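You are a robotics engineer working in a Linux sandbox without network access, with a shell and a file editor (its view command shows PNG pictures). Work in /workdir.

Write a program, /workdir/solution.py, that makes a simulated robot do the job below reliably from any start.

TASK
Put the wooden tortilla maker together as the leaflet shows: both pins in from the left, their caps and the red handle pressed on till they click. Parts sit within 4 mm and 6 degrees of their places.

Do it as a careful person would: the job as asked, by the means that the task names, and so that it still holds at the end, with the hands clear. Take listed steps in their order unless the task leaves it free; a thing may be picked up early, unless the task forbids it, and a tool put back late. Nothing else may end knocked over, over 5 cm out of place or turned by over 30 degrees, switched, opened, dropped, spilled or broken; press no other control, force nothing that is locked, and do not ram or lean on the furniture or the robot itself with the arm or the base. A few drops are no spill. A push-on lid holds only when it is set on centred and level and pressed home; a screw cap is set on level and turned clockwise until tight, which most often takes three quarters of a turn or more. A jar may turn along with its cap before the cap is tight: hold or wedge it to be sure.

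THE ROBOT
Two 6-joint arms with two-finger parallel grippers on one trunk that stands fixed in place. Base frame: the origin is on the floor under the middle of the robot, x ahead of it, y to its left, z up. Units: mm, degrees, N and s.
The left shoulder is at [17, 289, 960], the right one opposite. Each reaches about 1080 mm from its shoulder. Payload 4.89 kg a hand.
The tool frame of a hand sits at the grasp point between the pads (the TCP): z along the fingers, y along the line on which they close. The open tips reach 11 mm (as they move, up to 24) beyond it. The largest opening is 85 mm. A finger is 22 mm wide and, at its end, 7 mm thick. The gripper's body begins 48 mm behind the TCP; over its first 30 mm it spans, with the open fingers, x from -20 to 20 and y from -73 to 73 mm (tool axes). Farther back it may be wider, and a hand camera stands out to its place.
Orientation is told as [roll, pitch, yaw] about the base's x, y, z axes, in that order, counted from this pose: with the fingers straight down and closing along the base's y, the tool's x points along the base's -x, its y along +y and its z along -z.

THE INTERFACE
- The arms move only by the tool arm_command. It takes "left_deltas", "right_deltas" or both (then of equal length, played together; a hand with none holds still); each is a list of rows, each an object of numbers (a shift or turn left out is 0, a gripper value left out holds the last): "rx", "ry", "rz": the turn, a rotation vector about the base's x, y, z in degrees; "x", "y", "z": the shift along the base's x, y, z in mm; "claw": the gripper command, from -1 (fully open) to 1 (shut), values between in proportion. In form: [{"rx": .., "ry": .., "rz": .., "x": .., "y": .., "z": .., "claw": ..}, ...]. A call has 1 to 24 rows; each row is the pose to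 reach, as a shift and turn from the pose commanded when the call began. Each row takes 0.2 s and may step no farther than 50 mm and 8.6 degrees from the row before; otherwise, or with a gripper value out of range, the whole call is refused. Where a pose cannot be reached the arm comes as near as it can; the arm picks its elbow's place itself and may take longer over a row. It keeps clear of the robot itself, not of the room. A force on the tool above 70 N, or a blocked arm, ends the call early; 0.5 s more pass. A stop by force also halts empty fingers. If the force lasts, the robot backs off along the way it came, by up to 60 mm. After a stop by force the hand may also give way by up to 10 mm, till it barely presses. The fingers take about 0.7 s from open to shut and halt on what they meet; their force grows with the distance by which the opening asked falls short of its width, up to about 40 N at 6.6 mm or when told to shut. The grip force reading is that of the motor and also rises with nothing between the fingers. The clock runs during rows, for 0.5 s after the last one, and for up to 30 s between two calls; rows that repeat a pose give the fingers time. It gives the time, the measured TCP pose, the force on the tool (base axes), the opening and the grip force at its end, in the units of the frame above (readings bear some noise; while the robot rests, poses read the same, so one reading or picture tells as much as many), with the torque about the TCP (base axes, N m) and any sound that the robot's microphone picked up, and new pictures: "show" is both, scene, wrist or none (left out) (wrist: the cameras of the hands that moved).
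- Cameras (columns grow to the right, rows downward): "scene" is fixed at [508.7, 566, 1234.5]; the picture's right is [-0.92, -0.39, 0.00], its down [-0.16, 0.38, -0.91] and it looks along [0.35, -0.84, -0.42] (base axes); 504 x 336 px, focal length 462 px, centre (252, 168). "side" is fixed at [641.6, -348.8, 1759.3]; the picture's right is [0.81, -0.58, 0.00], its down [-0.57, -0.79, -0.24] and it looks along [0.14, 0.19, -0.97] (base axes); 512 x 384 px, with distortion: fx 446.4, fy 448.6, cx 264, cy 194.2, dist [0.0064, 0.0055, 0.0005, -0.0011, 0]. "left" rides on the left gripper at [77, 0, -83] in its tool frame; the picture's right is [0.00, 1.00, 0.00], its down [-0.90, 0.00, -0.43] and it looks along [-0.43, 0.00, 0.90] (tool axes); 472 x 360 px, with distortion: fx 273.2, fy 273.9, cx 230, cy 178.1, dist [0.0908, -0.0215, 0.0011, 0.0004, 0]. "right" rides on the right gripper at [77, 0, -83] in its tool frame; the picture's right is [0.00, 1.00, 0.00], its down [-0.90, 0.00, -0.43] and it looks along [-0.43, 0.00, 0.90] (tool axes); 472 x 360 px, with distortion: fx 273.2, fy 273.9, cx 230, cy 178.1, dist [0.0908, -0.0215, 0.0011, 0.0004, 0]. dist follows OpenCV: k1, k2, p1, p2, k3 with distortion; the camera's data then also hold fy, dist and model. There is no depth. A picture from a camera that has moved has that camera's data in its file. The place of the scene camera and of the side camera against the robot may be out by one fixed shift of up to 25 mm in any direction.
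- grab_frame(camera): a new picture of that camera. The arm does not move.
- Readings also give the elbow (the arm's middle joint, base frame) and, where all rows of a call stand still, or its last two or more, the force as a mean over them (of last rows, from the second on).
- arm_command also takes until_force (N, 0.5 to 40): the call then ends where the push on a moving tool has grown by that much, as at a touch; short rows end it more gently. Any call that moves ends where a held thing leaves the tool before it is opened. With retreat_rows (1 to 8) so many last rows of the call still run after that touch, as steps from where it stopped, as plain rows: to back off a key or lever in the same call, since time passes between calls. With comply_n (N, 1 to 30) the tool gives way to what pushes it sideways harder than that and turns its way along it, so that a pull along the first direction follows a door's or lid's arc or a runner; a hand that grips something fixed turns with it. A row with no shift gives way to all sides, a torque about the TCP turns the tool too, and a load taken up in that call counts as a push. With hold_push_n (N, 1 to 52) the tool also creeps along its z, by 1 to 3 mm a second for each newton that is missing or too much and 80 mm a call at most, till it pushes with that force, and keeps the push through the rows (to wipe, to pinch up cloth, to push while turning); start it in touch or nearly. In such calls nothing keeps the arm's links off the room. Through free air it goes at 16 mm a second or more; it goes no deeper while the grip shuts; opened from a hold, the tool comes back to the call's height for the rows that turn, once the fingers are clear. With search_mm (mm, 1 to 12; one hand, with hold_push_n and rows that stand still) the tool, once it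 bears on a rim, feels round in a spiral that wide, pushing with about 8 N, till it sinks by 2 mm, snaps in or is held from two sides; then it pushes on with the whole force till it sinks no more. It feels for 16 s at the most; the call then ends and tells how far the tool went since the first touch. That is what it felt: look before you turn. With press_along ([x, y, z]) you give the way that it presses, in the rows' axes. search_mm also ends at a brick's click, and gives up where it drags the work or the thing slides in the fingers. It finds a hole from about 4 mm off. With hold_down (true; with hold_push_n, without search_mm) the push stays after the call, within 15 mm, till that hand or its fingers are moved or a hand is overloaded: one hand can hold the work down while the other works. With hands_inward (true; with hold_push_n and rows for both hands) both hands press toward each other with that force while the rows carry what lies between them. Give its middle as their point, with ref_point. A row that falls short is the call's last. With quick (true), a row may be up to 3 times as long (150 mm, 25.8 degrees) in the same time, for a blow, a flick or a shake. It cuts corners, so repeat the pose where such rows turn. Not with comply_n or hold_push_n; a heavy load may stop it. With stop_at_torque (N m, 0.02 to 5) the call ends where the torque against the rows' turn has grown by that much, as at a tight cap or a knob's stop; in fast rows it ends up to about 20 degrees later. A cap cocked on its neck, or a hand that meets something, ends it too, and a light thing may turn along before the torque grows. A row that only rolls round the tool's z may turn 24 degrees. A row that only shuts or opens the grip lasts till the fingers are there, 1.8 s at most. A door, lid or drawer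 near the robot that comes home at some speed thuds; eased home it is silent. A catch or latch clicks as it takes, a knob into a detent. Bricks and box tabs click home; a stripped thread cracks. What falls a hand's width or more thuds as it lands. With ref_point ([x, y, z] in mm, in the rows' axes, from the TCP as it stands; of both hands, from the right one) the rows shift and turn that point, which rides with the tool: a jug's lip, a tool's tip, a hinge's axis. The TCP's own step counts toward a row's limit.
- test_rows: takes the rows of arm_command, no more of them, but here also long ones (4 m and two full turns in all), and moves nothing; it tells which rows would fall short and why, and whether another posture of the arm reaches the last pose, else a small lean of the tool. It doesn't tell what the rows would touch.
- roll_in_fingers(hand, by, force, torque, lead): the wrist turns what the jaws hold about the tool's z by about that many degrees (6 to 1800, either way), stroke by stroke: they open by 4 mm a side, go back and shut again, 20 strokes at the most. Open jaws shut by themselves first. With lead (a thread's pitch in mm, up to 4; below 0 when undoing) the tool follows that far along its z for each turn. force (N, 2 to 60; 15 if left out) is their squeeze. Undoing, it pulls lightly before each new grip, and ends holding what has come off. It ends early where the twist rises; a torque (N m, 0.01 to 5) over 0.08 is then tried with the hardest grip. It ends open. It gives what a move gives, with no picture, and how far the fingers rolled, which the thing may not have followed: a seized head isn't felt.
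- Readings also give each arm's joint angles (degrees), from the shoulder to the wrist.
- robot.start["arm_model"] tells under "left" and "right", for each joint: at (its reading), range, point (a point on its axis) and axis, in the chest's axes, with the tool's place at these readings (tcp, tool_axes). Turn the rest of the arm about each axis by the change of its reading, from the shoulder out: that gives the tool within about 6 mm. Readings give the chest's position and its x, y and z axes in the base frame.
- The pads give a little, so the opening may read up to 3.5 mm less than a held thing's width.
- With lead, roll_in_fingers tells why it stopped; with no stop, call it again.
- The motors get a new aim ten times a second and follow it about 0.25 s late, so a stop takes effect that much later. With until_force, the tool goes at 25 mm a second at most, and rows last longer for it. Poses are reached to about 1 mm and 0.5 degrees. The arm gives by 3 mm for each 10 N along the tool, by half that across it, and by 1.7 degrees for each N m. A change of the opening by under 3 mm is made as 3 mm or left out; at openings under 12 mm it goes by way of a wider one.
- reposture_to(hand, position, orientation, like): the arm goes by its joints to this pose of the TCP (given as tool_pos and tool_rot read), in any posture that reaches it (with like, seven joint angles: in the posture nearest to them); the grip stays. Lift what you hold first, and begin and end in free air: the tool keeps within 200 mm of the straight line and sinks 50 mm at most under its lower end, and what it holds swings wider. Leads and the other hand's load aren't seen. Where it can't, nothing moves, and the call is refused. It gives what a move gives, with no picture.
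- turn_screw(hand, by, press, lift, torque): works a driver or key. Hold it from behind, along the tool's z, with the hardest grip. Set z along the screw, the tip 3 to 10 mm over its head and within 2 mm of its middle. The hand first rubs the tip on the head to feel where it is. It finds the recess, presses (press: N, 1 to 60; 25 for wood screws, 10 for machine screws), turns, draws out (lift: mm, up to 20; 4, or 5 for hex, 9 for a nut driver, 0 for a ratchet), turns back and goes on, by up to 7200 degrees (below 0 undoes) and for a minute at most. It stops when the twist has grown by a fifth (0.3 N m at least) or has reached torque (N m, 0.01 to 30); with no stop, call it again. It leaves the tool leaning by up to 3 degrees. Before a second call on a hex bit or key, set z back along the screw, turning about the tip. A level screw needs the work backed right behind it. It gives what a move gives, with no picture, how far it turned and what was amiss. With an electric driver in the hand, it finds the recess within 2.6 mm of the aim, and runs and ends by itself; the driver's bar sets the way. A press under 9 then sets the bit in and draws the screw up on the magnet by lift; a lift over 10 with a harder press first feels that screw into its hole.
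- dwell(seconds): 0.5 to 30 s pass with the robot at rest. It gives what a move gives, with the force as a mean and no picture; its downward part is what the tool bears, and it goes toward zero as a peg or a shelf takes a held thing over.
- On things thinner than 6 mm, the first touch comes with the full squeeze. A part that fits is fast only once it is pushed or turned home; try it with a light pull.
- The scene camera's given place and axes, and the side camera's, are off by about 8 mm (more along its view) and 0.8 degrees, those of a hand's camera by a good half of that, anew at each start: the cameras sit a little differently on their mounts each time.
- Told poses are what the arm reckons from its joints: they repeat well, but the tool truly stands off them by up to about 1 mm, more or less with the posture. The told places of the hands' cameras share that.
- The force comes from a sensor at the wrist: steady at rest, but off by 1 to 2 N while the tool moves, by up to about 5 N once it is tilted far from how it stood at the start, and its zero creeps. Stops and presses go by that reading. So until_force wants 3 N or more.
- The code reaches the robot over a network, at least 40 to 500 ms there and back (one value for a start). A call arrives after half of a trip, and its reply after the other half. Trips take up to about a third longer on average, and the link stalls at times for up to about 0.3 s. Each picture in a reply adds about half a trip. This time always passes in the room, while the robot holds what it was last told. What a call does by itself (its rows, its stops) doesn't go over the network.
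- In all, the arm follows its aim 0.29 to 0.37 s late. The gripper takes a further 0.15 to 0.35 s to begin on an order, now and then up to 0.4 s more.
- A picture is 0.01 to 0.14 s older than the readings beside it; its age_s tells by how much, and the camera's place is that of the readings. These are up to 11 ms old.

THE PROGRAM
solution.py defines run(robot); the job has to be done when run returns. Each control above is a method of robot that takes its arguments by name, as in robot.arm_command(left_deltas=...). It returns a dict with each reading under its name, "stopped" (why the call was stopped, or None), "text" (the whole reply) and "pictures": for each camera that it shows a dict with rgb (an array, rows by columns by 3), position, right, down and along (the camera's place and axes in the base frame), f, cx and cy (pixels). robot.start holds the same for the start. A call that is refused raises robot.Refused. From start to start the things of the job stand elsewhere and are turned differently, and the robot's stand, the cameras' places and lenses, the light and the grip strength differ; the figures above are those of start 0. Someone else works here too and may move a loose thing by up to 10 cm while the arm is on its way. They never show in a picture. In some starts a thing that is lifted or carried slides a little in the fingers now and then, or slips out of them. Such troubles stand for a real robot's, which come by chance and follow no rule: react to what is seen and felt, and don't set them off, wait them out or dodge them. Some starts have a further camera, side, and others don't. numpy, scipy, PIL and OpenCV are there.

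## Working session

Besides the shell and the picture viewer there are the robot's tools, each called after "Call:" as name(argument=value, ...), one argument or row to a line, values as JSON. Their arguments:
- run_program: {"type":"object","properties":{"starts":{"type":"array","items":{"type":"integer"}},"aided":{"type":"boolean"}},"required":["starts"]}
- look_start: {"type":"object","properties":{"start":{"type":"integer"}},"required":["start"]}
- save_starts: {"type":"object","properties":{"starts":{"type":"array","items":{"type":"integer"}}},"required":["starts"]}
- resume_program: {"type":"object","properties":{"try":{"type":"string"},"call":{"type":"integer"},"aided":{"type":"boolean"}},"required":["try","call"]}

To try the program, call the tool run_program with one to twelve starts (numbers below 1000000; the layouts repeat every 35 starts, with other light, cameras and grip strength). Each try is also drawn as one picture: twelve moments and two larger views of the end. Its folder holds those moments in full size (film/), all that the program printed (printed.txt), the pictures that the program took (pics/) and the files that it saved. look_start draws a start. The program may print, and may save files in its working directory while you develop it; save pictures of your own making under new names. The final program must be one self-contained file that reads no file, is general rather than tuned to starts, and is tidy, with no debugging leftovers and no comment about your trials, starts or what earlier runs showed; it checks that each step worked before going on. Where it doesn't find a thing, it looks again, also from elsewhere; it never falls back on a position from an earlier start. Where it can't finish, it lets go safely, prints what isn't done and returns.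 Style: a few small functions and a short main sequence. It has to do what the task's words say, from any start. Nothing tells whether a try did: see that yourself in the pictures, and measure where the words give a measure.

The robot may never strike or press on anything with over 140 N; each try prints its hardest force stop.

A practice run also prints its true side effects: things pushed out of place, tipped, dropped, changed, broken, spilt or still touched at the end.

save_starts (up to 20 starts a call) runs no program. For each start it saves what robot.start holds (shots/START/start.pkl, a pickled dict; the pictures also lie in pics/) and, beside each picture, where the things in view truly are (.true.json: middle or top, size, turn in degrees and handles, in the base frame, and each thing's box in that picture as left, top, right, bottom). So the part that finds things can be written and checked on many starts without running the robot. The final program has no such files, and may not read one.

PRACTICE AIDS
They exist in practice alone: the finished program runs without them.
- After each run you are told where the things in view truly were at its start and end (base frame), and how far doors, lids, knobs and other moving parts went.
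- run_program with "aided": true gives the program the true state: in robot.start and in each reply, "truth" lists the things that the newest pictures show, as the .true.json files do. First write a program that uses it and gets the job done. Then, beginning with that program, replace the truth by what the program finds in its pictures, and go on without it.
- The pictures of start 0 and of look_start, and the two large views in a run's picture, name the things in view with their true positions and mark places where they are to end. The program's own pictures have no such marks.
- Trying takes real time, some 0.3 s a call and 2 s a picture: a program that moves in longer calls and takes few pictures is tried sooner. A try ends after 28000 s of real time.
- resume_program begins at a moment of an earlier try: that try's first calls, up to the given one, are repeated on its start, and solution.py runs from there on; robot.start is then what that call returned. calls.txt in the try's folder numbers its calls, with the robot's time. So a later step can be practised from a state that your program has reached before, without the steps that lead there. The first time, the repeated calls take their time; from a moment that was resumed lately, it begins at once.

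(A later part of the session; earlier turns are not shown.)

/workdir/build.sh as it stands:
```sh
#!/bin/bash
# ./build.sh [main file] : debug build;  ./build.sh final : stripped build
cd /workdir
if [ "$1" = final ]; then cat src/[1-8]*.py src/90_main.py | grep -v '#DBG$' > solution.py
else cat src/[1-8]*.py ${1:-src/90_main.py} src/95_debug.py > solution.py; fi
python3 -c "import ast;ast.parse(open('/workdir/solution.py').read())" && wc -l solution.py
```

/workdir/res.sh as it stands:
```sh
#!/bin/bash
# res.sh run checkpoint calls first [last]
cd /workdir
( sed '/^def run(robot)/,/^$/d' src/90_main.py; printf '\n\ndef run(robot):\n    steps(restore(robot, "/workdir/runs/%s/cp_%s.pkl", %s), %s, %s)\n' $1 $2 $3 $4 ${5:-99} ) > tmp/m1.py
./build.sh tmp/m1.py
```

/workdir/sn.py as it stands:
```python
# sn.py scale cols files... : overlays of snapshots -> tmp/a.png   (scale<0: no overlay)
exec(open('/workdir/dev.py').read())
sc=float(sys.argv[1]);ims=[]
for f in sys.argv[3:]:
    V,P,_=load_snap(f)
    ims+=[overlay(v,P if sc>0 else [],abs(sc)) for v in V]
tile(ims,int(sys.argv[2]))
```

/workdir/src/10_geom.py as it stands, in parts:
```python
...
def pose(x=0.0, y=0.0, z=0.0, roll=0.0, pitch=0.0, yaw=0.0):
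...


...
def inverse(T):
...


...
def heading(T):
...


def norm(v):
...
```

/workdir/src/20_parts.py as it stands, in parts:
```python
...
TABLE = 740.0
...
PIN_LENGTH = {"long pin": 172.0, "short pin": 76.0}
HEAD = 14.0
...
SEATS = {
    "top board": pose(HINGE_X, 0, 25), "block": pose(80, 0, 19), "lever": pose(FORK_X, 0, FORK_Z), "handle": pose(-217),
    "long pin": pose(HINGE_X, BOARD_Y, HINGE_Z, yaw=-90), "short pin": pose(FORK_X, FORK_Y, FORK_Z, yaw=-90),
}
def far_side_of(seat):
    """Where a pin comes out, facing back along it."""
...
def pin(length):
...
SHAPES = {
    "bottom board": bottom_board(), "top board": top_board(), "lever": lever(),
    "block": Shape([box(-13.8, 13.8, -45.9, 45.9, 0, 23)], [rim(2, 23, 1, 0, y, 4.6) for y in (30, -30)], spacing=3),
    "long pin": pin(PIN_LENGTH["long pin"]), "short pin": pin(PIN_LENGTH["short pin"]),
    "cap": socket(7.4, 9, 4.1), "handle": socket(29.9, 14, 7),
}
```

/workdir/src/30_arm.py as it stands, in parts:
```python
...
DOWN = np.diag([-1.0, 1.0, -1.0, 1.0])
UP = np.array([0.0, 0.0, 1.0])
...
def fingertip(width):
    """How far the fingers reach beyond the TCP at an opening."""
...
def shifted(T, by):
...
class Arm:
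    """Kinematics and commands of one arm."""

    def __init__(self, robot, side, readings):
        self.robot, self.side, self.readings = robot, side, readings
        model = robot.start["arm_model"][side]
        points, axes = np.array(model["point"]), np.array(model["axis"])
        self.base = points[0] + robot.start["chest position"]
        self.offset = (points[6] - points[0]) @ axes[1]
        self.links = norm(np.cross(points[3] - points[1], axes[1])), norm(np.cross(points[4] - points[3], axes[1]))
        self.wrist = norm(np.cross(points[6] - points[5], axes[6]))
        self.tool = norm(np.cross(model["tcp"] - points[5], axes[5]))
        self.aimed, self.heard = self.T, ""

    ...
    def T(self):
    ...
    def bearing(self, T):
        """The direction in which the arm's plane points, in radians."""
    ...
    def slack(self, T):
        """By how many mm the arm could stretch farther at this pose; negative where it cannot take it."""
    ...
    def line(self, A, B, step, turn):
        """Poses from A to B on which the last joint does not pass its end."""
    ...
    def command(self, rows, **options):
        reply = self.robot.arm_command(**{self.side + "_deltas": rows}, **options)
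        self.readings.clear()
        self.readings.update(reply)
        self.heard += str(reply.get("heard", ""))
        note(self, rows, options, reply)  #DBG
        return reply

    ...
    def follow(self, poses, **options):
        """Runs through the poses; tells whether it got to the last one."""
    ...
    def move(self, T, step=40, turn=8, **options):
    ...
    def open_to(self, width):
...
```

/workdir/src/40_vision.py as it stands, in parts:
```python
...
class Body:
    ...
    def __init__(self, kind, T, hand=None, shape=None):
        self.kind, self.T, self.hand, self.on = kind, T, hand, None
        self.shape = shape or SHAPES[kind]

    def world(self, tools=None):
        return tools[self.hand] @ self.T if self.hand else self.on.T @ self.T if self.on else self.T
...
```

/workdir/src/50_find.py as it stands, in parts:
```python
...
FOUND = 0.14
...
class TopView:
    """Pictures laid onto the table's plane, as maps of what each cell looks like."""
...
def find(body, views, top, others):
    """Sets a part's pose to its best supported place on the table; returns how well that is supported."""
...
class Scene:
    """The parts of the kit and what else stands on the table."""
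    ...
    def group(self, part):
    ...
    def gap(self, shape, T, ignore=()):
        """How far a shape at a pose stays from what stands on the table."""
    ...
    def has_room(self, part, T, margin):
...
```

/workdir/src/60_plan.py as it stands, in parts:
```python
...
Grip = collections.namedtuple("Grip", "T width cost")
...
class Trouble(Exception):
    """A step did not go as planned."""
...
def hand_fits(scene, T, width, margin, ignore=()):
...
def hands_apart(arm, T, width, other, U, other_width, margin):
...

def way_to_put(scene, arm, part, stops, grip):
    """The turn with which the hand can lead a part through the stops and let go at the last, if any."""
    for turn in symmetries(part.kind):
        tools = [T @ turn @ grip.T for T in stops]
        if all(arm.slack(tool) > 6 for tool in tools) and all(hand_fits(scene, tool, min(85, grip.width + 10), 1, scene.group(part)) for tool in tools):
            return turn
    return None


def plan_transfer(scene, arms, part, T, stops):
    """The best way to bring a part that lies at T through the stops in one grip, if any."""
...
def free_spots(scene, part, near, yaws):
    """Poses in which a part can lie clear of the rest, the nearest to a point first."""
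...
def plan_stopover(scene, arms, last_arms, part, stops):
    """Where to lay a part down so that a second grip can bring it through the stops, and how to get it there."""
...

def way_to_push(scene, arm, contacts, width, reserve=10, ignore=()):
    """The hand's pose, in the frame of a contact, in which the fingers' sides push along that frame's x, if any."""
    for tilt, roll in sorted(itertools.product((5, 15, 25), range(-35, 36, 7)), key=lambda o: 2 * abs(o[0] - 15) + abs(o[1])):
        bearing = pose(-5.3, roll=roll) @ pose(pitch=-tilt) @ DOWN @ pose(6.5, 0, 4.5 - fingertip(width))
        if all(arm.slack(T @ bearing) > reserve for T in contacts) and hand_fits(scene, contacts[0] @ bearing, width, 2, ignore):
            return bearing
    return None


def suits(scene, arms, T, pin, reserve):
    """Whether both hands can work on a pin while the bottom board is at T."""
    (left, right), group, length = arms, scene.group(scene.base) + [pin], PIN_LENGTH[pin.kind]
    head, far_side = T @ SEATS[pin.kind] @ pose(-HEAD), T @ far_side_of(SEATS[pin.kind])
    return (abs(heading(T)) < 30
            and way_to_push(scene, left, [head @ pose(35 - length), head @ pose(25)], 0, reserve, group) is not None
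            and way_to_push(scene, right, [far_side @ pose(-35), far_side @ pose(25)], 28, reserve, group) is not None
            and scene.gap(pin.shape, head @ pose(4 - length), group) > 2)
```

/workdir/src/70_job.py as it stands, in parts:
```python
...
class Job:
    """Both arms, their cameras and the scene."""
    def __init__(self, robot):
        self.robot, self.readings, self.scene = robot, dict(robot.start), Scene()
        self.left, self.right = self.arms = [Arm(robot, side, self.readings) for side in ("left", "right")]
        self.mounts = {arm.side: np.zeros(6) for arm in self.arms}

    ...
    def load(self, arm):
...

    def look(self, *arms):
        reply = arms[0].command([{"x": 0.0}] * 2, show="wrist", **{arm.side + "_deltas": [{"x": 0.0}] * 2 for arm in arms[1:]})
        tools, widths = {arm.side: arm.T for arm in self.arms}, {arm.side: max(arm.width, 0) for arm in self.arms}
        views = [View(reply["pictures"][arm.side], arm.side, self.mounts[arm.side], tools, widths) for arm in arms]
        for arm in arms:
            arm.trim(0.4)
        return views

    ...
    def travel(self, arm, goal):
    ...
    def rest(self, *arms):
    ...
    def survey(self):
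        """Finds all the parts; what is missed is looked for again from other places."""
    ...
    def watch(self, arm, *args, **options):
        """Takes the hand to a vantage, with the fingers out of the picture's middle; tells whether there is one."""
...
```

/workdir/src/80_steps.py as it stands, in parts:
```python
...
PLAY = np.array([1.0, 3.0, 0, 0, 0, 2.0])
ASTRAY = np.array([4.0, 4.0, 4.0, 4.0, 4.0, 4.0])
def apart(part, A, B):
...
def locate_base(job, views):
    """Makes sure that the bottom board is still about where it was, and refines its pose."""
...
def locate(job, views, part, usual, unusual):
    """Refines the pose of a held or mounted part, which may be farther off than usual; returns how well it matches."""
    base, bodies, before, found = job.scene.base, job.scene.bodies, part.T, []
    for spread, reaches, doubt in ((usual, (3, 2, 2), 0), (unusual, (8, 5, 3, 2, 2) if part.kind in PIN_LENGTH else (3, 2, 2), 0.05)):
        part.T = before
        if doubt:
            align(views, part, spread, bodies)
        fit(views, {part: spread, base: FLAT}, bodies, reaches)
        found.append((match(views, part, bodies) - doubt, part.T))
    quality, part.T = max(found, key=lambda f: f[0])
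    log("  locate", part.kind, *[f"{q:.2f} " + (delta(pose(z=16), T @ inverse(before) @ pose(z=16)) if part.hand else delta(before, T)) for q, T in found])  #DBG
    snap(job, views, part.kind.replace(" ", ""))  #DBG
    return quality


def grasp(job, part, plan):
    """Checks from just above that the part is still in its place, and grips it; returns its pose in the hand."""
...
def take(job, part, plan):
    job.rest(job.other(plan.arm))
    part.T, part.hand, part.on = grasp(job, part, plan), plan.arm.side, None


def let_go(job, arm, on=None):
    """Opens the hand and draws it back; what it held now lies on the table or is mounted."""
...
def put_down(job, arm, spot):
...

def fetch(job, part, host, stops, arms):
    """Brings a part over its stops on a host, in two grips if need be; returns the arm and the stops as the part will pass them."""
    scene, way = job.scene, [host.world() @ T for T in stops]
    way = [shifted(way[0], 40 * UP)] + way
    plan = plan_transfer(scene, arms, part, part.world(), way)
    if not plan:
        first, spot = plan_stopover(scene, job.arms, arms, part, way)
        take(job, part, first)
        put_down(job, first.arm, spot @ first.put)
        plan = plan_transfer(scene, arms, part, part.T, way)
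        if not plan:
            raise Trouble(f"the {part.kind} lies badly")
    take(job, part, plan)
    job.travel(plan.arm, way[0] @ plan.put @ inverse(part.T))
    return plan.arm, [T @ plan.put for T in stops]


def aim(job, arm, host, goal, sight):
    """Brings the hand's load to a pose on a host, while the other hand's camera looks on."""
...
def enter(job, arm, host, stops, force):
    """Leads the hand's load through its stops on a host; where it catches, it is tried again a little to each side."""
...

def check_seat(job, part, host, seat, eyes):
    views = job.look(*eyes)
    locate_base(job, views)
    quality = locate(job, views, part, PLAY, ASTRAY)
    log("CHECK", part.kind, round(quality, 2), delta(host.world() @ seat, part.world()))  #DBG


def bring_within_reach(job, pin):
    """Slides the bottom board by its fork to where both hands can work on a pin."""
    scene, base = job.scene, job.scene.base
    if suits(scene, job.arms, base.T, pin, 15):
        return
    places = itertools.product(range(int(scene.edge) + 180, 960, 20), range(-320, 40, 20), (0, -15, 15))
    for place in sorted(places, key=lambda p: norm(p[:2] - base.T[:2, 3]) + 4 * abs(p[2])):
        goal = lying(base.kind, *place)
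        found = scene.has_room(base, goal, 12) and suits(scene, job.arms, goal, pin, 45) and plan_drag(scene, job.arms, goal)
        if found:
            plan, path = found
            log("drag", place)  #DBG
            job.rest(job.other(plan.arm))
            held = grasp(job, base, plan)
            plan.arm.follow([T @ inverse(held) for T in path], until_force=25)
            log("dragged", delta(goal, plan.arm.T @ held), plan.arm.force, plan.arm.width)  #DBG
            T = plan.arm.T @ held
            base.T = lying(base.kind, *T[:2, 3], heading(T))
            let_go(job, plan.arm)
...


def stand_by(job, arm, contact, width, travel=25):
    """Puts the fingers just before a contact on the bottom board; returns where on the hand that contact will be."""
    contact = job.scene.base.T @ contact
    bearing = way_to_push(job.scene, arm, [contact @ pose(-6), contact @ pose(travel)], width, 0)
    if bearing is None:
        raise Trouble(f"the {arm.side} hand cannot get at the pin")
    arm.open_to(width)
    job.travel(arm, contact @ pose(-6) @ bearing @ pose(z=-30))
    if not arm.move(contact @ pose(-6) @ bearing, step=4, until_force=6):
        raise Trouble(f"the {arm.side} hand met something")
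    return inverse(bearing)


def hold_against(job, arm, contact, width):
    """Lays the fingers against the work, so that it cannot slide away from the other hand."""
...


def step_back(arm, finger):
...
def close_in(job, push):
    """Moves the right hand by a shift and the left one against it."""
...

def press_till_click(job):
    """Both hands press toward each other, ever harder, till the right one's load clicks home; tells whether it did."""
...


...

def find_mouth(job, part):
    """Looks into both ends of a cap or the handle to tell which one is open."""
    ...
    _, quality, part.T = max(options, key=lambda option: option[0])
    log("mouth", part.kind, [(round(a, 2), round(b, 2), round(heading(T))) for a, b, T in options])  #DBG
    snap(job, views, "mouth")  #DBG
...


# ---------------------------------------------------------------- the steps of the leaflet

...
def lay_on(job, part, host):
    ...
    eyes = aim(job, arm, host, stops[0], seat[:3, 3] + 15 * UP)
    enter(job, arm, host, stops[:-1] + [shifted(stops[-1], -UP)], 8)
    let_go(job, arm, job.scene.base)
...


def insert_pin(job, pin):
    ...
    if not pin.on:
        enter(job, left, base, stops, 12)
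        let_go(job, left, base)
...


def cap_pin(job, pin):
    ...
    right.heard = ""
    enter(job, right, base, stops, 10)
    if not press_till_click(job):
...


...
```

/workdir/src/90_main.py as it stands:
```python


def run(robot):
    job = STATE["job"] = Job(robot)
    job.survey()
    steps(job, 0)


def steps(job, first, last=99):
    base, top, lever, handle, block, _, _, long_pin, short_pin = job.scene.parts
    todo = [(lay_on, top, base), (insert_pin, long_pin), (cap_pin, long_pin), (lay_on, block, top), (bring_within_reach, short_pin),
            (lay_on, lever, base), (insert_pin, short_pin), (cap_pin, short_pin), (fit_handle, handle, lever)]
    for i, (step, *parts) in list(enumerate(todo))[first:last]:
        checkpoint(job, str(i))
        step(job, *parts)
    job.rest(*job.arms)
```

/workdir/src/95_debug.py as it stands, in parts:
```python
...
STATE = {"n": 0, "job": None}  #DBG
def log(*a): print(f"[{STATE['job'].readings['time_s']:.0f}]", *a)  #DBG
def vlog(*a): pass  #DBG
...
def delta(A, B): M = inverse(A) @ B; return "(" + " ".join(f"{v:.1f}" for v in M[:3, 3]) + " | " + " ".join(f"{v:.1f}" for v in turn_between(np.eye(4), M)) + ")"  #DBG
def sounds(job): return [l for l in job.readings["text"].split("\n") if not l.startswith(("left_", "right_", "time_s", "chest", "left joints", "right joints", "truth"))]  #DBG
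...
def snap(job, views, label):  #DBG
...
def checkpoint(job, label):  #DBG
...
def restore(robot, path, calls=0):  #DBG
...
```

View /workdir/tmp/a.png

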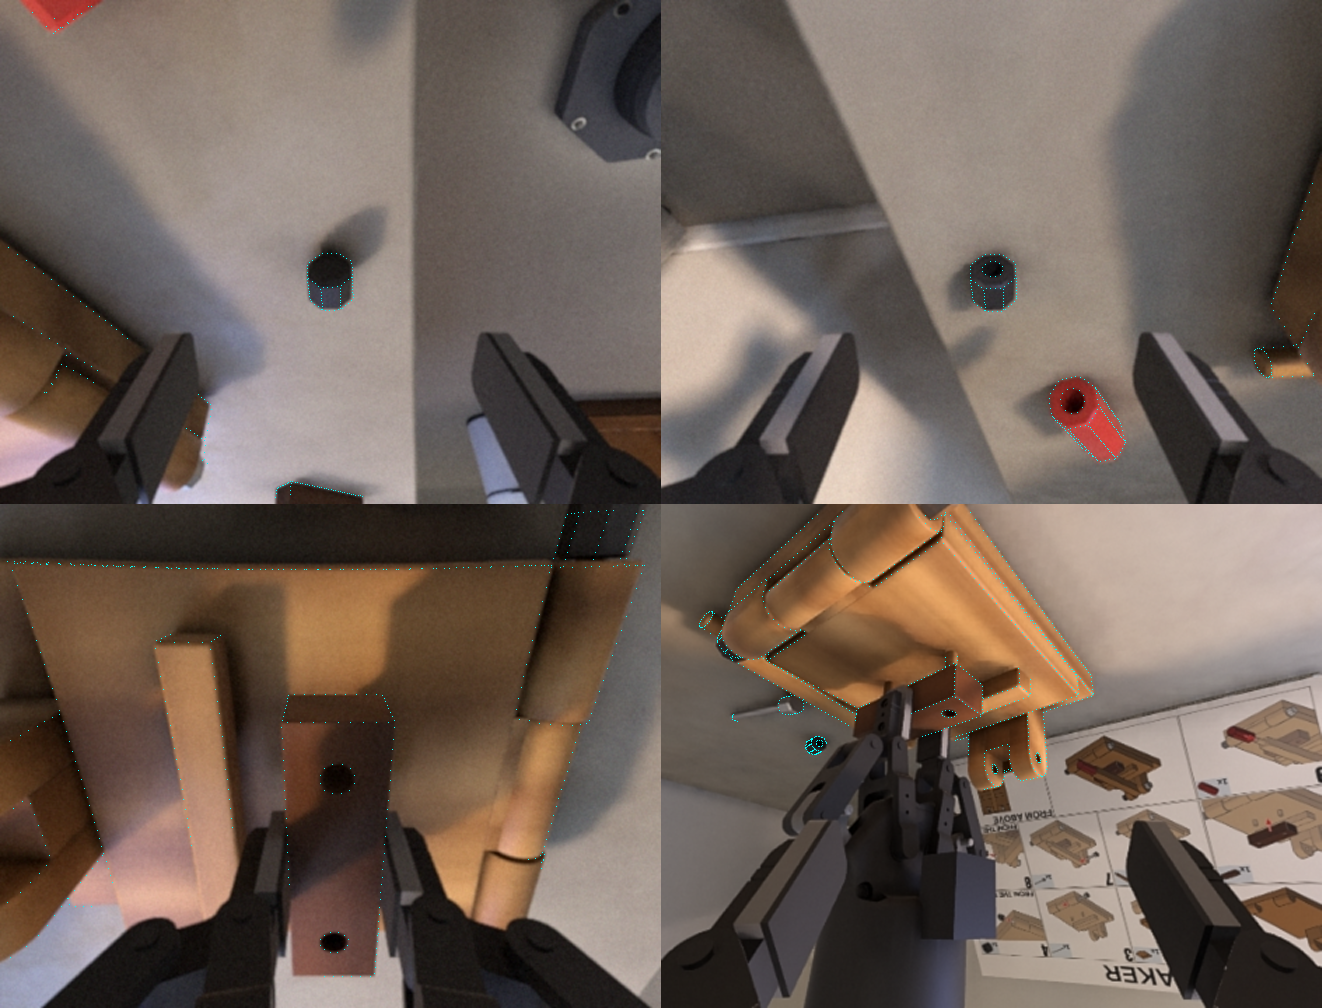

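```bash
cd /workdir && grep -nE "^(11[0-9]) " runs/016_start0/calls.txt; cat > tmp/m1.py <<'E'

def run(robot):
    job = restore(robot, "/workdir/runs/016_start0/cp_3.pkl")
    arm = job.right
    T0 = arm.T
    for off in [(0, 0), (0, 1), (1, 0), (0, -1), (-1, 0)]:
        arm.move(shifted(T0, (*off, 0)), step=3)
        for d in (7, 10, 12, 15, 19):
            arm.follow(arm.line(arm.aimed, shifted(T0, (*off, -d)), 2, 2) + [shifted(T0, (*off, -d))] * 2)
            log(off, d, (arm.T - T0)[:3, 3], arm.force, job.readings["right_ft_torque"])
E
./build.sh tmp/m1.py
```

```text
110:110 279.1 s arm_command
111:111 281.1 s arm_command
112:112 282.4 s arm_command
113:113 286.0 s arm_command
114:114 287.2 s arm_command
115:115 289.1 s arm_command
116:116 292.0 s arm_command
117:117 294.1 s arm_command
118:118 296.9 s arm_command
119:119 298.8 s arm_command
1503 solution.py
```

Call:
resume_program(
  try="016_start0",
  call=115,
  aided=true,
)

```text
start 0: the program ran to its end; ended at 345 s after 30 calls; force stops 0; side effects: tortilla block is still touched; picture: runs/017_start0/film.png
truly, at the start (base frame, mm): bottom board middle [907.0, -231.0, 788.0], turned -82.0 degrees; top board middle [945.0, 0.0, 757.0], turned -111.0 degrees; pressure block middle [751.0, 58.0, 751.0], turned -45.0 degrees; wooden lever middle [922.0, -361.0, 752.0], turned -90.0 degrees; long pin middle [727.0, -134.0, 747.0], turned 73.0 degrees; short pin middle [914.0, -451.0, 747.0], turned 87.0 degrees; pin cap middle [689.0, -284.0, 749.0], turned 159.0 degrees; pin cap middle [993.0, -467.0, 749.0], turned -175.0 degrees; lever handle middle [729.0, -420.0, 754.0], turned -163.0 degrees; red tape gun middle [866.0, 214.0, 769.0], turned 10.0 degrees
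truly, at the end (base frame, mm): bottom board middle [908.0, -233.0, 788.0], turned -82.0 degrees; top board middle [891.0, -236.0, 782.0], turned -82.0 degrees; pressure block middle [888.0, -236.0, 799.0], turned -82.0 degrees; wooden lever middle [922.0, -361.0, 752.0], turned -90.0 degrees; long pin middle [809.0, -246.0, 777.0], turned -171.0 degrees; short pin middle [914.0, -451.0, 747.0], turned 87.0 degrees; pin cap middle [822.0, -335.0, 777.0], turned 8.0 degrees; pin cap middle [993.0, -467.0, 749.0], turned -175.0 degrees; lever handle middle [729.0, -420.0, 754.0], turned -163.0 degrees; tortilla maker leaflet middle [1202.0, -172.0, 873.0], turned -87.0 degrees; red tape gun middle [866.0, 214.0, 769.0], turned 10.0 degrees
truly, parts that move: brown carton back bottom flap turns from 90 (shut) to 0 (open) degrees: 0 at the start, 0 to 0 on the way, 0 at the end; brown carton back wall turns from 90 (shut) to 0 (open) degrees: 178 at the start, 178 to 178 on the way, 178 at the end; brown carton right top flap turns from 90 (shut) to 0 (open) degrees: -0 at the start, -0 to -0 on the way, -0 at the end; brown carton back top flap turns from 90 (shut) to 0 (open) degrees: 0 at the start, 0 to 0 on the way, 0 at the end
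[292] (0, 0) 7 [-0.1  0.9 -7.5] [-0.1   0.21 -0.43] [0.01, 0.01, 0.03]
[294] (0, 0) 10 [ 0.   0.6 -8.2] [-1.12 -0.17  3.43] [-0.09, 0.07, 0.04]
[296] (0, 0) 12 [ -0.2   0.6 -12.6] [-0.12 -0.16  0.5 ] [0.01, 0.05, 0.03]
[297] (0, 0) 15 [ -0.3   0.5 -15.6] [ 0.19  0.13 -0.43] [-0.01, 0.02, 0.03]
[299] (0, 0) 19 [ -0.3   0.7 -19.2] [ 0.06  0.27 -0.07] [-0.05, 0.0, 0.03]
[304] (0, 1) 7 [-0.5  1.7 -6.7] [-0.14 -0.03 -0.29] [0.02, -0.06, 0.03]
[305] (0, 1) 10 [ 0.   1.1 -8.4] [-0.3  -1.18  3.31] [-0.15, -0.04, 0.02]
[307] (0, 1) 12 [-0.1  1.1 -8.5] [-0.99 -2.4   7.2 ] [-0.16, -0.01, 0.07]
[309] (0, 1) 15 [ -0.5   1.6 -15.8] [-1.13 -1.58  6.38] [-0.11, -0.01, 0.01]
[311] (0, 1) 19 [ -0.6   1.7 -19.1] [ 0.    0.03 -0.38] [0.0, 0.0, 0.03]
[315] (1, 0) 7 [ 0.7  1.  -7.2] [-0.34  0.09 -0.24] [-0.03, -0.05, 0.04]
[317] (1, 0) 10 [ 0.4  0.9 -8. ] [-1.74 -0.08  3.39] [-0.16, 0.0, -0.01]
[318] (1, 0) 12 [  0.2   0.9 -12.7] [-1.78  0.12  4.5 ] [-0.08, -0.05, 0.03]
[320] (1, 0) 15 [  0.8   0.6 -15.1] [-0.03  1.42  0.3 ] [-0.03, 0.07, 0.03]
[322] (1, 0) 19 [  0.7   0.8 -19.3] [-0.1   0.44 -0.41] [-0.06, -0.02, 0.03]
[326] (0, -1) 7 [ 0.3 -0.6 -7.1] [0.  0.8 0. ] [-0.08, 0.0, 0.03]
[328] (0, -1) 10 [  0.1   0.  -10.4] [-0.49  2.17  3.5 ] [-0.09, 0.04, 0.05]
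[330] (0, -1) 12 [  0.2  -0.3 -11.8] [0.11 0.97 0.2 ] [-0.04, 0.0, 0.04]
[331] (0, -1) 15 [  0.1  -0.1 -15. ] [-0.04  0.31 -0.05] [-0.03, -0.02, 0.03]
[333] (0, -1) 19 [  0.2  -0.2 -19.5] [-0.02  0.44 -0.35] [-0.06, -0.03, 0.03]
[338] (-1, 0) 7 [-0.7  0.5 -7.4] [ 0.01  0.28 -0.03] [-0.04, -0.02, 0.03]
[339] (-1, 0) 10 [ -0.6   0.4 -10.2] [-0.08  0.27 -0.42] [-0.06, -0.04, 0.03]
[341] (-1, 0) 12 [ -0.6   0.3 -12.3] [ 0.2   0.44 -0.04] [-0.07, -0.02, 0.04]
[343] (-1, 0) 15 [ -0.8   0.4 -15.5] [-0.03  0.38 -0.37] [-0.07, -0.04, 0.02]
[345] (-1, 0) 19 [ -0.6   0.3 -19. ] [-0.13  0.27 -0.23] [-0.05, -0.05, 0.04]
```

```bash
cd /workdir
python3 - <<'E'
p='src/80_steps.py';s=open(p).read()
s=s.replace("[shifted(stops[-1], -UP)], 8)","[shifted(stops[-1], -UP)], 20)")
s=s.replace("enter(job, left, base, stops, 12)","enter(job, left, base, stops, 20)")
s=s.replace("enter(job, right, base, stops, 10)","enter(job, right, base, stops, 15)")
s=s.replace("[(round(a, 2), round(b, 2), round(heading(T))) for a, b, T in options]",'*[f"{a:.2f}/{b:.2f}/{heading(T):.0f}" for a, b, T in options]')
open(p,'w').write(s)
E
./res.sh 016_start0 3 100 3
```

```text
1508 solution.py
```

Call:
resume_program(
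  try="016_start0",
  call=100,
  aided=true,
)

```text
start 0: the program crashed; ended at 619 s after 149 calls; force stops 0; side effects: tortilla handle is still touched; picture: runs/018_start0/film.png
truly, at the start (base frame, mm): bottom board middle [907.0, -231.0, 788.0], turned -82.0 degrees; top board middle [945.0, 0.0, 757.0], turned -111.0 degrees; pressure block middle [751.0, 58.0, 751.0], turned -45.0 degrees; wooden lever middle [922.0, -361.0, 752.0], turned -90.0 degrees; long pin middle [727.0, -134.0, 747.0], turned 73.0 degrees; short pin middle [914.0, -451.0, 747.0], turned 87.0 degrees; pin cap middle [689.0, -284.0, 749.0], turned 159.0 degrees; pin cap middle [993.0, -467.0, 749.0], turned -175.0 degrees; lever handle middle [729.0, -420.0, 754.0], turned -163.0 degrees; red tape gun middle [866.0, 214.0, 769.0], turned 10.0 degrees
truly, at the end (base frame, mm): bottom board middle [833.0, -143.0, 788.0], turned -89.0 degrees; top board middle [815.0, -144.0, 782.0], turned -88.0 degrees; pressure block middle [813.0, -144.0, 795.0], turned -88.0 degrees; wooden lever middle [827.0, -144.0, 819.0], turned -89.0 degrees; long pin middle [732.0, -145.0, 777.0], turned -179.0 degrees; short pin middle [927.0, -140.0, 819.0], turned 1.0 degrees; pin cap middle [735.0, -235.0, 777.0], turned -179.0 degrees; pin cap middle [928.0, -182.0, 819.0], turned 1.0 degrees; lever handle middle [709.0, -146.0, 819.0], turned -88.0 degrees; red tape gun middle [866.0, 214.0, 769.0], turned 10.0 degrees
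truly, parts that move: brown carton back bottom flap turns from 90 (shut) to 0 (open) degrees: 0 at the start, 0 to 0 on the way, 0 at the end; brown carton back wall turns from 90 (shut) to 0 (open) degrees: 178 at the start, 178 to 178 on the way, 178 at the end; brown carton right top flap turns from 90 (shut) to 0 (open) degrees: -0 at the start, -0 to -0 on the way, -0 at the end; brown carton back top flap turns from 90 (shut) to 0 (open) degrees: 0 at the start, 0 to 0 on the way, 0 at the end
 -0.2 0.1) [-0.7  0.3  0. ] 18.9
[536]   ! left ['stopped in row 7 (left hand): UF']
[536] touch (-0.1 -0.2 -0.4 | 0.0 -0.0 0.2)
[540] lead (-0.7 0.4 -0.7 | 0.2 -0.1 0.1) [-0.2 -2.1 -0.4] 18.9
[541]   press 2.5 [-0.7  -8.13  0.15] [-1.12  8.52  0.28] 18.9
[543]   press 5.0 [ -2.35 -13.83   0.53] [-3.23 14.14  0.54] 18.9
[545]   press 7.5 [ -2.56 -18.42   0.6 ] [-5.85 19.67  0.13] 18.9
[546]   ! right ['heard: snap']
[546]   press 10.0 [ -2.04 -21.75   0.41] [-6.03 23.55  0.06] 18.9
[557]   base (-0.8 -0.7 0.0 | 0.0 0.0 -0.1) [0.71 0.56]
[557]   locate cap 0.47 (0.3 0.7 0.0 | -0.0 0.0 0.3) 0.53 (0.6 0.5 -1.0 | -4.1 2.2 1.2)
[557] CHECK cap 0.53 (1.0 0.7 -1.8 | -3.8 2.1 1.4)
[557] CHECKPOINT 8 227
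[562] vantage right 0.0 20 0 0
[568] vantage right 0.0 20 0 0
[577] mouth handle 0.48/0.86/108 0.03/0.83/-72
[577] plan handle right (-15.4 0.0 14.8 | 0.0 -20.0 0.0) 50 [0. 0. 0.] [0. 0. 0.]
[586] hover handle 0.9 (0.2 -0.3 0.0 | 0.0 0.0 0.0)
[593] gripped 28.1 [ 0.53 -0.15  0.37] 39.6 (-0.1 -0.3 0.1 | 0.0 0.1 0.0)
[598] vantage left -70.0 30 70 50
[608]   base (0.4 0.5 0.0 | 0.0 0.0 0.1) [0.65 0.7 ]
[608]   locate lever 0.82 (-0.2 -0.4 0.0 | 0.0 0.0 -0.4) 0.76 (-0.2 -0.4 0.0 | 0.0 0.0 -0.4)
[608]   locate handle 0.85 (0.0 0.2 0.3 | 0.1 0.2 0.0) 0.80 (-0.1 0.2 0.4 | 0.2 0.2 0.0)
[608] aim (0.1 -4.0 39.9 | -0.0 0.1 0.4)
[611] lead (-0.0 -0.2 -0.4 | -0.0 0.1 -0.1) [-0.9 -0.2 -1.5] 28.1
[612]   base (0.4 -0.3 0.0 | 0.0 0.0 0.0) [0.49 0.71]
[612]   locate lever 0.78 (-0.0 0.1 0.0 | 0.0 -0.0 0.0) 0.73 (-0.0 0.2 0.0 | 0.0 0.0 0.1)
[612]   locate handle 0.86 (-0.2 0.3 -0.0 | 0.0 0.0 -0.0) 0.82 (-0.1 0.3 -0.1 | -0.0 0.0 0.0)
[612] aim (-0.3 0.5 -0.2 | -0.1 0.1 -0.2)
[614] lead (0.2 -0.3 -0.3 | -0.1 0.1 -0.2) [-1.2 -0.2 -1.4] 28.1
[619] lead (-0.8 0.3 -0.1 | -0.1 0.1 -0.2) [-1.7  0.2 -1.1] 28.1
Traceback (most recent call last):
  File "solution.py", line 1474, in run
    steps(restore(robot, "/workdir/runs/016_start0/cp_3.pkl", 100), 3, 99)
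    ~~~~~^^^^^^^^^^^^^^^^^^^^^^^^^^^^^^^^^^^^^^^^^^^^^^^^^^^^^^^^^^^^^^^^^
  File "solution.py", line 1469, in steps
    step(job, *parts)
    ~~~~^^^^^^^^^^^^^
  File "solution.py", line 1454, in fit_handle
    raise Trouble("the left hand cannot get at the lever")
<run_path>.Trouble: the left hand cannot get at the lever
```

```bash
cd /workdir && grep -vE "  base|locate|aim " runs/018_start0/printed.txt | head -52 | cut -c1-140; python3 sn.py 1.3 2 $(ls runs/018_start0/*handle.pkl | tail -1)
```

```text
[250] CHECKPOINT 3 100
[256] plan block right (0.0 0.0 27.5 | 0.0 0.0 90.0) 50 [0. 0. 0.] [0. 0. 0.]
[263] hover block 0.87 (0.5 0.2 0.0 | 0.0 0.0 0.1)
[270] gripped 28.1 [0.33 0.22 0.22] 40.0 (-0.1 -0.4 -0.0 | 0.2 -0.2 -0.1)
[275] vantage left -35.0 40 70 50
[286] lead (0.2 0.2 0.2 | -0.0 0.3 0.1) [ 0.   0.1 -0.2] 28.1
[290] lead (0.4 0.3 0.1 | -0.0 -0.2 -0.3) [ 0.2  0.3 -0.4] 28.1
[293] lead (-0.1 -0.1 0.9 | -0.2 -0.2 -0.3) [-0.1  0.2  2.9] 28.1
[298] CHECK block 0.83 (0.0 0.2 -0.1 | -0.2 -0.2 -0.3)
[298] CHECKPOINT 4 119
[298] drag (832, -140, 0)
[304] plan bottom board right (92.3 0.0 72.6 | 0.0 -20.0 0.0) 85 [0. 0. 0.] [0. 0. 0.]
[310] hover bottom board 0.71 (-0.3 -0.7 -0.0 | 0.0 0.0 0.0)
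[318] gripped 64.0 [-0.3   0.06 -0.79] 39.5 (-0.2 -0.3 0.5 | 0.2 0.1 -0.1)
[324] dragged (0.1 -2.7 0.1 | -0.3 0.2 1.2) [-0.8 -1.5 -1.1] 64.0
[328] CHECKPOINT 5 131
[328] plan lever right (-75.0 0.0 15.7 | 0.0 0.0 0.0) 46 [0. 0. 0.] [0. 0. 0.]
[333] hover lever 0.82 (0.3 0.2 0.0 | 0.0 0.0 0.1)
[341] gripped 24.1 [-0.05  0.24  0.37] 39.7 (-0.1 0.3 0.5 | 0.0 0.3 -0.2)
[344] vantage left -52.5 30 120 50
[354] lead (0.2 -0.0 0.1 | -0.2 -0.1 -0.0) [ 0.1  0.3 -0.6] 24.1
[357] lead (0.1 0.3 0.3 | -0.2 -0.0 -0.0) [ 0.   0.3 -0.6] 24.1
[362] lead (0.1 -0.1 1.5 | -0.1 0.2 -0.0) [-0.1  0.5  2.1] 24.1
[367] CHECK lever 0.75 (0.9 -0.7 -0.5 | -4.1 -0.1 0.1)
[367] CHECKPOINT 6 147
[372] plan short pin right (15.0 0.0 18.0 | 0.0 0.0 0.0) 30 [0. 0. 0.] [0. 0. 0.]
[378] hover short pin 0.65 (0.1 -0.2 0.0 | 0.0 0.0 -0.7)
[385] gripped 8.1 [ 0.01  0.31 -0.17] 39.8 (0.2 -0.3 -0.4 | -0.0 -0.0 0.2)
[396] lead (-0.5 0.0 1.9 | 0.1 -0.0 -0.0) [-0.1 -0.4  2.5] 8.1
[404] plan short pin left (15.0 0.0 18.0 | 0.0 0.0 0.0) 30 [0. 0. 0.] [35.  0.  0.]
[410] hover short pin 0.61 (0.5 -1.0 0.0 | 0.0 -0.0 -0.3)
[417] gripped 8.1 [ 0.39 -0.31  0.37] 39.7 (0.4 0.4 0.4 | -0.1 -0.2 0.1)
[420] vantage right 35.0 40 0 -50
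[431] lead (-0.2 0.7 -0.2 | 0.2 -0.1 -0.1) [ 1.1  0.5 -0.2] 8.1
[434] lead (0.0 -0.1 0.3 | 0.2 -0.0 0.3) [1.6 0.6 0.1] 8.1
[444]   ! right ['stopped in row 7 (right hand): UF']
[444] touch (0.2 -0.4 0.3 | 0.2 -0.0 -0.1)
[452] lead (0.6 -0.1 -0.2 | 0.2 -0.0 0.3) [ 0.6  1.  -0.2] 8.1
[461] out 43.035841282786336 [0.  0.5 0. ] [ 0.2 -0.3 -0.2]
[465] out 0.6694038176757289 [-1.   8.8  0.3] [ 0.4 -2.7 -0.4]
[473] CHECK short pin 0.58 (0.2 0.2 0.0 | 0.0 0.0 -0.1)
[473] CHECKPOINT 7 191
[478] vantage right -15.0 20 0 50
[484] vantage right 0.0 20 0 0
[493] mouth cap 0.64/0.65/107 0.03/0.60/-73
[493] plan cap right (-4.5 0.0 19.4 | 0.0 0.0 0.0) 40 [-7.  0.  0.] [-7.  0.  0.]
[501] hover cap 0.79 (0.8 -0.5 0.0 | 0.0 0.0 0.1)
[509] gripped 18.9 [-0.38  0.47 -0.33] 39.3 (-0.5 0.0 0.2 | -0.2 0.0 0.0)
[512] vantage left -52.5 40 35 0
[524] lead (-0.1 -0.4 0.2 | -0.2 -0.2 -0.0) [-0.4 -0.2  0. ] 18.9
[527] lead (-0.2 -0.2 -0.4 | 0.2 -0.2 0.1) [-0.7  0.3  0. ] 18.9
[536]   ! left ['stopped in row 7 (left hand): UF']
```

View /workdir/tmp/a.png

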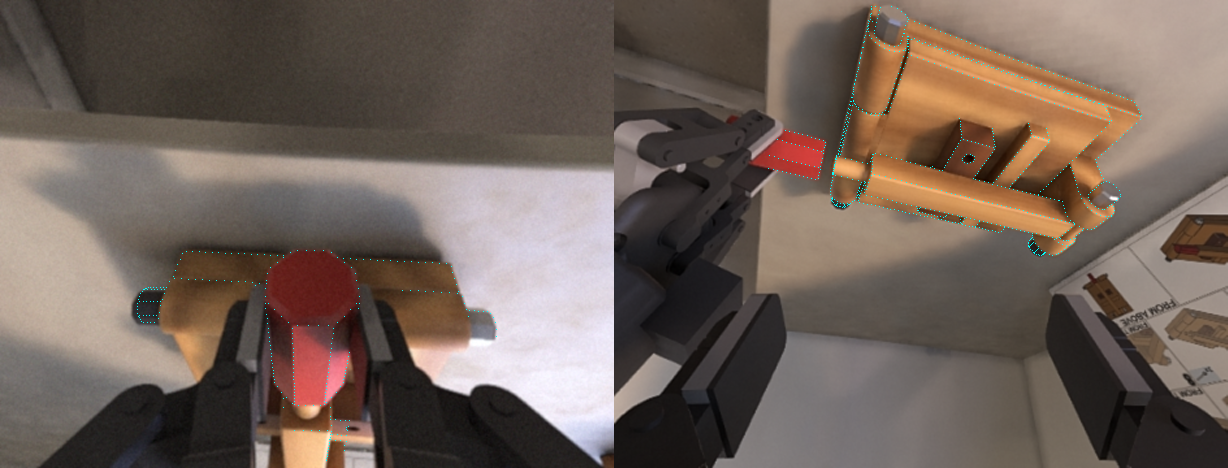

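```bash
cd /workdir
python3 - <<'E'
p='src/30_arm.py';s=open(p).read()
s=s.replace('''    def __init__(self, robot, side, readings):
        self.robot, self.side, self.readings = robot, side, readings''','''    def __init__(self, robot, side, readings, sounds):
        self.robot, self.side, self.readings, self.sounds = robot, side, readings, sounds''')
s=s.replace('self.aimed, self.heard = self.T, ""','self.aimed = self.T')
s=s.replace('self.heard += str(reply.get("heard", ""))','self.sounds.add(str(reply.get("heard")))')
open(p,'w').write(s)

p='src/40_vision.py';s=open(p).read()
s=s.replace('''        self.shape = shape or SHAPES[kind]
''','''        self.shape = shape or SHAPES[kind]
        self.came_from, self.clicked = None, False
''')
open(p,'w').write(s)

p='src/70_job.py';s=open(p).read()
s=s.replace("self.robot, self.readings, self.scene = robot, dict(robot.start), Scene()","self.robot, self.readings, self.sounds, self.scene = robot, dict(robot.start), set(), Scene()")
s=s.replace("Arm(robot, side, self.readings)","Arm(robot, side, self.readings, self.sounds)")
s=s.replace('''    def look(self, *arms):''','''    def heard_click(self):
        return any(word in sound for sound in self.sounds for word in ("snap", "click"))

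    def look(self, *arms):''')
open(p,'w').write(s)

p='src/60_plan.py';s=open(p).read()
a=s.index("def way_to_push");b=s.index("def suits")
s=s[:a]+'''def ways_to_push(scene, arm, contacts, width, reserve, ignore=()):
    """The hand's poses, in the frame of a contact, in which the fingers' sides push along that frame's x."""
    for tilt, roll in sorted(itertools.product((5, 15, 25, 35), range(-35, 36, 7)), key=lambda o: 2 * abs(o[0] - 15) + abs(o[1])):
        tool = pose(-5.3, roll=roll) @ pose(pitch=-tilt) @ DOWN @ pose(6.5, 0, 4.5 - fingertip(width))
        if all(arm.slack(T @ tool) > reserve for T in contacts) and hand_fits(scene, contacts[0] @ tool, width, 2, ignore):
            yield tool


def suits(scene, arms, T, pin, reserve):
    """Whether both hands can work on a pin while the bottom board is at T."""
    (left, right), group, length = arms, scene.group(scene.base) + [pin], PIN_LENGTH[pin.kind]
    head, far_side = T @ SEATS[pin.kind] @ pose(-HEAD), T @ far_side_of(SEATS[pin.kind])
    ways = (ways_to_push(scene, left, [head @ pose(30 - length), head @ pose(25)], 0, reserve, group),
            ways_to_push(scene, right, [far_side @ pose(-35), far_side @ pose(25)], 28, reserve, group))
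    return abs(heading(T)) < 30 and all(next(way, None) is not None for way in ways) and scene.gap(pin.shape, head @ pose(4 - length), group) > 2
'''
open(p,'w').write(s)

p='src/80_steps.py';s=open(p).read()
s=s.replace('''    part.T, part.hand, part.on = grasp(job, part, plan), plan.arm.side, None
''','''    held = grasp(job, part, plan)
    if not part.on:
        part.came_from = part.T
    part.T, part.hand, part.on = held, plan.arm.side, None
''')
a=s.index("def fetch");b=s.index("def aim")
s=s[:a]+'''def present_grip(job, arm):
    return Grip(inverse(job.load(arm).T), arm.width, 0)


def free_hands(job):
    """Lays what a hand holds back where it came from, or on some other free spot."""
    for arm in filter(job.load, job.arms):
        part = job.load(arm)
        home = [part.came_from] if job.scene.has_room(part, part.came_from, 4) else []
        for spot in itertools.chain(home, free_spots(job.scene, part, arm.T[:3, 3], heading(arm.T @ part.T) + np.array([0, 45, -45, 90]))):
            put = way_to_put(job.scene, arm, part, [shifted(spot, 30 * UP), spot], present_grip(job, arm))
            if put is not None:
                put_down(job, arm, spot @ put)
                break
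        else:
            raise Trouble(f"there is no room to lay the {part.kind} down")


def fetch(job, part, host, stops, arms):
    """Brings a part over its stops on a host, in two grips if need be; returns the arm and the stops as the part will pass them."""
    scene, way = job.scene, [host.world() @ T for T in stops]
    way = [shifted(way[0], 40 * UP)] + way
    for _ in range(4):
        for arm in filter(job.load, arms):
            put = way_to_put(scene, arm, part, way, present_grip(job, arm), 0)
            if put is not None:
                job.travel(arm, way[0] @ put @ inverse(part.T))
                return arm, [T @ put for T in stops]
        free_hands(job)
        plan = plan_transfer(scene, arms, part, part.world(), way)
        if plan:
            take(job, part, plan)
        else:
            plan, spot = plan_stopover(scene, job.arms, arms, part, way)
            take(job, part, plan)
            put_down(job, plan.arm, spot @ plan.put)
    raise Trouble(f"there is no way to take the {part.kind} to its place")


'''+s[b:]
a=s.index("def check_seat");b=s.index("def bring_within")
s=s[:a]+'''def check_seat(job, part, seat, eyes):
    """Looks whether a part that was just let go of sits at its seat on the bottom board."""
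    views = job.look(*eyes)
    locate_base(job, views)
    part.T = seat
    quality = locate(job, views, part, PLAY, ASTRAY)
    log("CHECK", part.kind, round(quality, 2), delta(seat, part.T))  #DBG
    if quality < 0.25:
        part.T, part.on = None, None
    if not part.on or apart(part, seat, part.T) > 5 or abs(part.T - seat)[0, 3] > 1.6:
        raise Trouble(f"the {part.kind} does not sit right")


'''+s[b:]
s=s.replace('''        return
    places =''','''        return
    free_hands(job)
    places =''')
a=s.index("def stand_by");b=s.index("def hold_against")
s=s[:a]+'''def stand_by(job, arm, contact, width, travel=25):
    """Puts the fingers just before a contact on the bottom board; returns where on the hand that contact will be."""
    other, contacts = job.other(arm), [job.scene.base.T @ contact @ pose(x) for x in (-6, travel)]
    for tool in ways_to_push(job.scene, arm, contacts, width, 0):
        if all(hands_apart(arm, T @ tool, width, other, other.T, other.width, 12) for T in contacts):
            job.travel(arm, contacts[0] @ tool @ pose(z=-45))
            arm.open_to(width)
            if not arm.move(contacts[0] @ tool, step=5, until_force=6):
                raise Trouble(f"the {arm.side} hand met something")
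            return inverse(tool)
    raise Trouble(f"the {arm.side} hand cannot get at the work")


'''+s[b:]
a=s.index("def press_till_click");b=s.index("def find_mouth")
s=s[:a]+'''def press_till_click(job, way):
    """The right hand presses along a way and the left one against it, ever harder, till something clicks home."""
    idle, total = job.right.force, 0
    while not job.heard_click() and total < 36 and (idle - job.right.force) @ way < 54:
        close_in(job, 2.5 * way)
        total += 2.5
    log("  press", total, job.right.force, job.left.force, job.heard_click())  #DBG
    close_in(job, -total * way)


'''+s[b:]
s=s[:s.index("# ---------------------------------------------------------------- the steps")]
s=s.replace("(3, 2, 2), 0.05))","(3, 2, 2), 0.08))")
s+='''def seek_base(job, arm):
    """Looks for the bottom board around where it was; returns by how much it has moved."""
    base, before, views = job.scene.base, job.scene.base.T, []
    for turn in (-35, 35):
        if job.watch(arm, before[:3, 3] + 100 * UP, np.degrees(arm.bearing(before @ DOWN)) + turn, 30, 20, 120):
            views += job.look(arm)
    if not views or find(base, views, TopView(views, before[:2, 3] - 300, before[:2, 3] + 300), job.scene.bodies) < FOUND:
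        base.T = before
    log("seek", delta(before, base.T))  #DBG
    snap(job, views, "seek")  #DBG
    return apart(base, before, base.T)


def recover(job):
    """After trouble: takes the hands off the work and finds out where things are now."""
    job.left.command([{"x": 0.0}] * 4)
    for arm in job.arms:
        part = job.load(arm)
        if part and arm.width < 3:
            part.hand, part.T = None, None
        if not job.load(arm) and arm.T[2, 3] < TABLE + 130:
            let_go(job, arm)
    for arm in filter(job.load, job.arms):
        moved = seek_base(job, job.other(arm))
        job.rest(job.other(arm))
        if moved > 6:
            return
    free_hands(job)
    job.survey()


# ---------------------------------------------------------------- the steps of the leaflet

WAYS_DOWN = {"top board": [(-12, 0, 31), (0, 0, 21)], "block": [(0, 0, 22)], "lever": [(-2, 0, 32), (-0.3, 0, 12)]}


def lay_on(job, part, host):
    seat, base = SEATS[part.kind], job.scene.base
    arm, stops = fetch(job, part, host, [shifted(seat, by) for by in WAYS_DOWN[part.kind]] + [seat], job.arms)
    eyes = aim(job, arm, host, stops[0], seat[:3, 3] + 15 * UP)
    enter(job, arm, host, stops[:-1] + [shifted(stops[-1], -UP)], 20)
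    let_go(job, arm, base)
    check_seat(job, part, inverse(base.T) @ host.world() @ stops[-1], eyes)


def insert_pin(job, pin):
    seat, length, left, right, base = SEATS[pin.kind], PIN_LENGTH[pin.kind], job.left, job.right, job.scene.base
    bring_within_reach(job, pin)
    if not pin.on:
        _, stops = fetch(job, pin, base, [seat @ pose(-length - 7), seat @ pose(42 - length)], [left])
        aim(job, left, base, stops[0], seat[:3, 3])
    backing = hold_against(job, right, far_side_of(seat), 14)
    if not pin.on:
        enter(job, left, base, stops, 20)
        let_go(job, left, base)
    out = -(inverse(seat) @ pin.T)[0, 3]
    finger = stand_by(job, left, shifted(seat @ pose(-out - HEAD - 4), -UP), 0, out + 10)
    way = (base.T @ seat)[:3, 0]
    for force in (10, 20, 30):
        left.move(shifted(left.aimed, (out + 14) * way), step=3, until_force=force)
        out = (right.T @ backing - left.T @ finger)[:3, 3] @ way - 2 * seat[1, 3] - HEAD
        log("out", round(out, 1), left.force, right.force)  #DBG
        pin.T = seat @ pose(-max(out, 0))
        if out < 2:
            break
    step_back(left, finger)
    step_back(right, backing)
    if abs(out) > 3:
        raise Trouble(f"the {pin.kind} does not go all the way in")


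def cap_pin(job, pin):
    seat, left, right, base = far_side_of(SEATS[pin.kind]) @ pose(-9), job.left, job.right, job.scene.base
    bring_within_reach(job, pin)
    caps = [part for part in job.scene.parts if part.kind == "cap" and not part.clicked]
    cap = job.load(right) or min(caps, key=lambda part: norm((part.world() - base.T @ seat)[:3, 3]))
    if not cap.on:
        if not cap.hand:
            find_mouth(job, cap)
        _, stops = fetch(job, cap, base, [seat @ pose(-18), seat], [right])
        aim(job, right, base, stops[0], seat[:3, 3])
    backing = hold_against(job, left, pin.T @ pose(-HEAD), 0)
    if not cap.on:
        job.sounds.clear()
        enter(job, right, base, stops, 15)
        let_go(job, right, base)
    finger = hold_against(job, right, seat @ pose(-9.5), 0)
    press_till_click(job, (base.T @ seat)[:3, 0])
    step_back(right, finger)
    step_back(left, backing)
    if not job.heard_click():
        raise Trouble("the cap does not click")
    cap.clicked = True


def fit_handle(job, handle, lever):
    seat, left, right, base = SEATS["handle"], job.left, job.right, job.scene.base
    if not handle.on:
        if not handle.hand:
            find_mouth(job, handle)
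        _, stops = fetch(job, handle, lever, [seat @ pose(-33), seat], [right])
        aim(job, right, lever, stops[0], (-200, 0, 0))
        job.sounds.clear()
        enter(job, right, lever, stops, 8)
        let_go(job, right, base)
    plan = plan_transfer(job.scene, [right], lever, lever.world(), [lever.world()])
    if not plan:
        raise Trouble("the right hand cannot get at the lever")
    job.rest(left)
    grasp(job, lever, plan)
    finger = hold_against(job, left, lever.T @ seat @ pose(-32), 0)
    press_till_click(job, -lever.world()[:3, 0])
    step_back(left, finger)
    let_go(job, right)
    if not job.heard_click():
        raise Trouble("the handle does not click")
'''
open(p,'w').write(s)

p='src/60_plan.py';s=open(p).read()
s=s.replace("def way_to_put(scene, arm, part, stops, grip):","def way_to_put(scene, arm, part, stops, grip, margin=1):")
s=s.replace("arm.slack(tool) > 6 for tool in tools) and all(hand_fits(scene, tool, min(85, grip.width + 10), 1, scene.group(part))","arm.slack(tool) > 6 * margin for tool in tools) and all(hand_fits(scene, tool, min(85, grip.width + 10), 2 * margin - 1, scene.group(part))")
open(p,'w').write(s)
E
cat > src/90_main.py <<'E'


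def attempt(job, step, *parts):
    for tries in range(6):
        try:
            if tries:
                recover(job)
            return step(job, *parts)
        except (Trouble, job.robot.Refused) as trouble:
            log("TROUBLE", trouble, STATE["calls"])  #DBG
            checkpoint(job, f"t{STATE['calls']}")  #DBG
            reason = trouble
    raise Trouble(reason)


def run(robot):
    job = STATE["job"] = Job(robot)
    job.survey()
    steps(job, 0)


def steps(job, first, last=99):
    base, top, lever, handle, block, _, _, long_pin, short_pin = job.scene.parts
    todo = [(lay_on, top, base), (insert_pin, long_pin), (cap_pin, long_pin), (lay_on, block, top), (bring_within_reach, short_pin),
            (lay_on, lever, base), (insert_pin, short_pin), (cap_pin, short_pin), (fit_handle, handle, lever)]
    try:
        for i, (step, *parts) in list(enumerate(todo))[first:last]:
            checkpoint(job, str(i))
            attempt(job, step, *parts)
        job.rest(*job.arms)
        print("DONE")
    except Trouble as trouble:
        print("FAILED", i, trouble)
E
python3 - <<'E'
p='/workdir/src/95_debug.py';s=open(p).read()
s=s.replace('''def log(*a): print(f"[{STATE['job'].readings['time_s']:.0f}]", *a)  #DBG''','''def log(*a):  #DBG
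    print(f"[{STATE['job'].readings['time_s']:.0f}]", *a, file=open("log.txt", "a"))  #DBG
    if a[0] == "TROUBLE": print(f"[{STATE['job'].readings['time_s']:.0f}]", *a[1:])  #DBG''')
open(p,'w').write(s)
E
./res.sh 018_start0 7 191 7
```

```text
1595 solution.py
```

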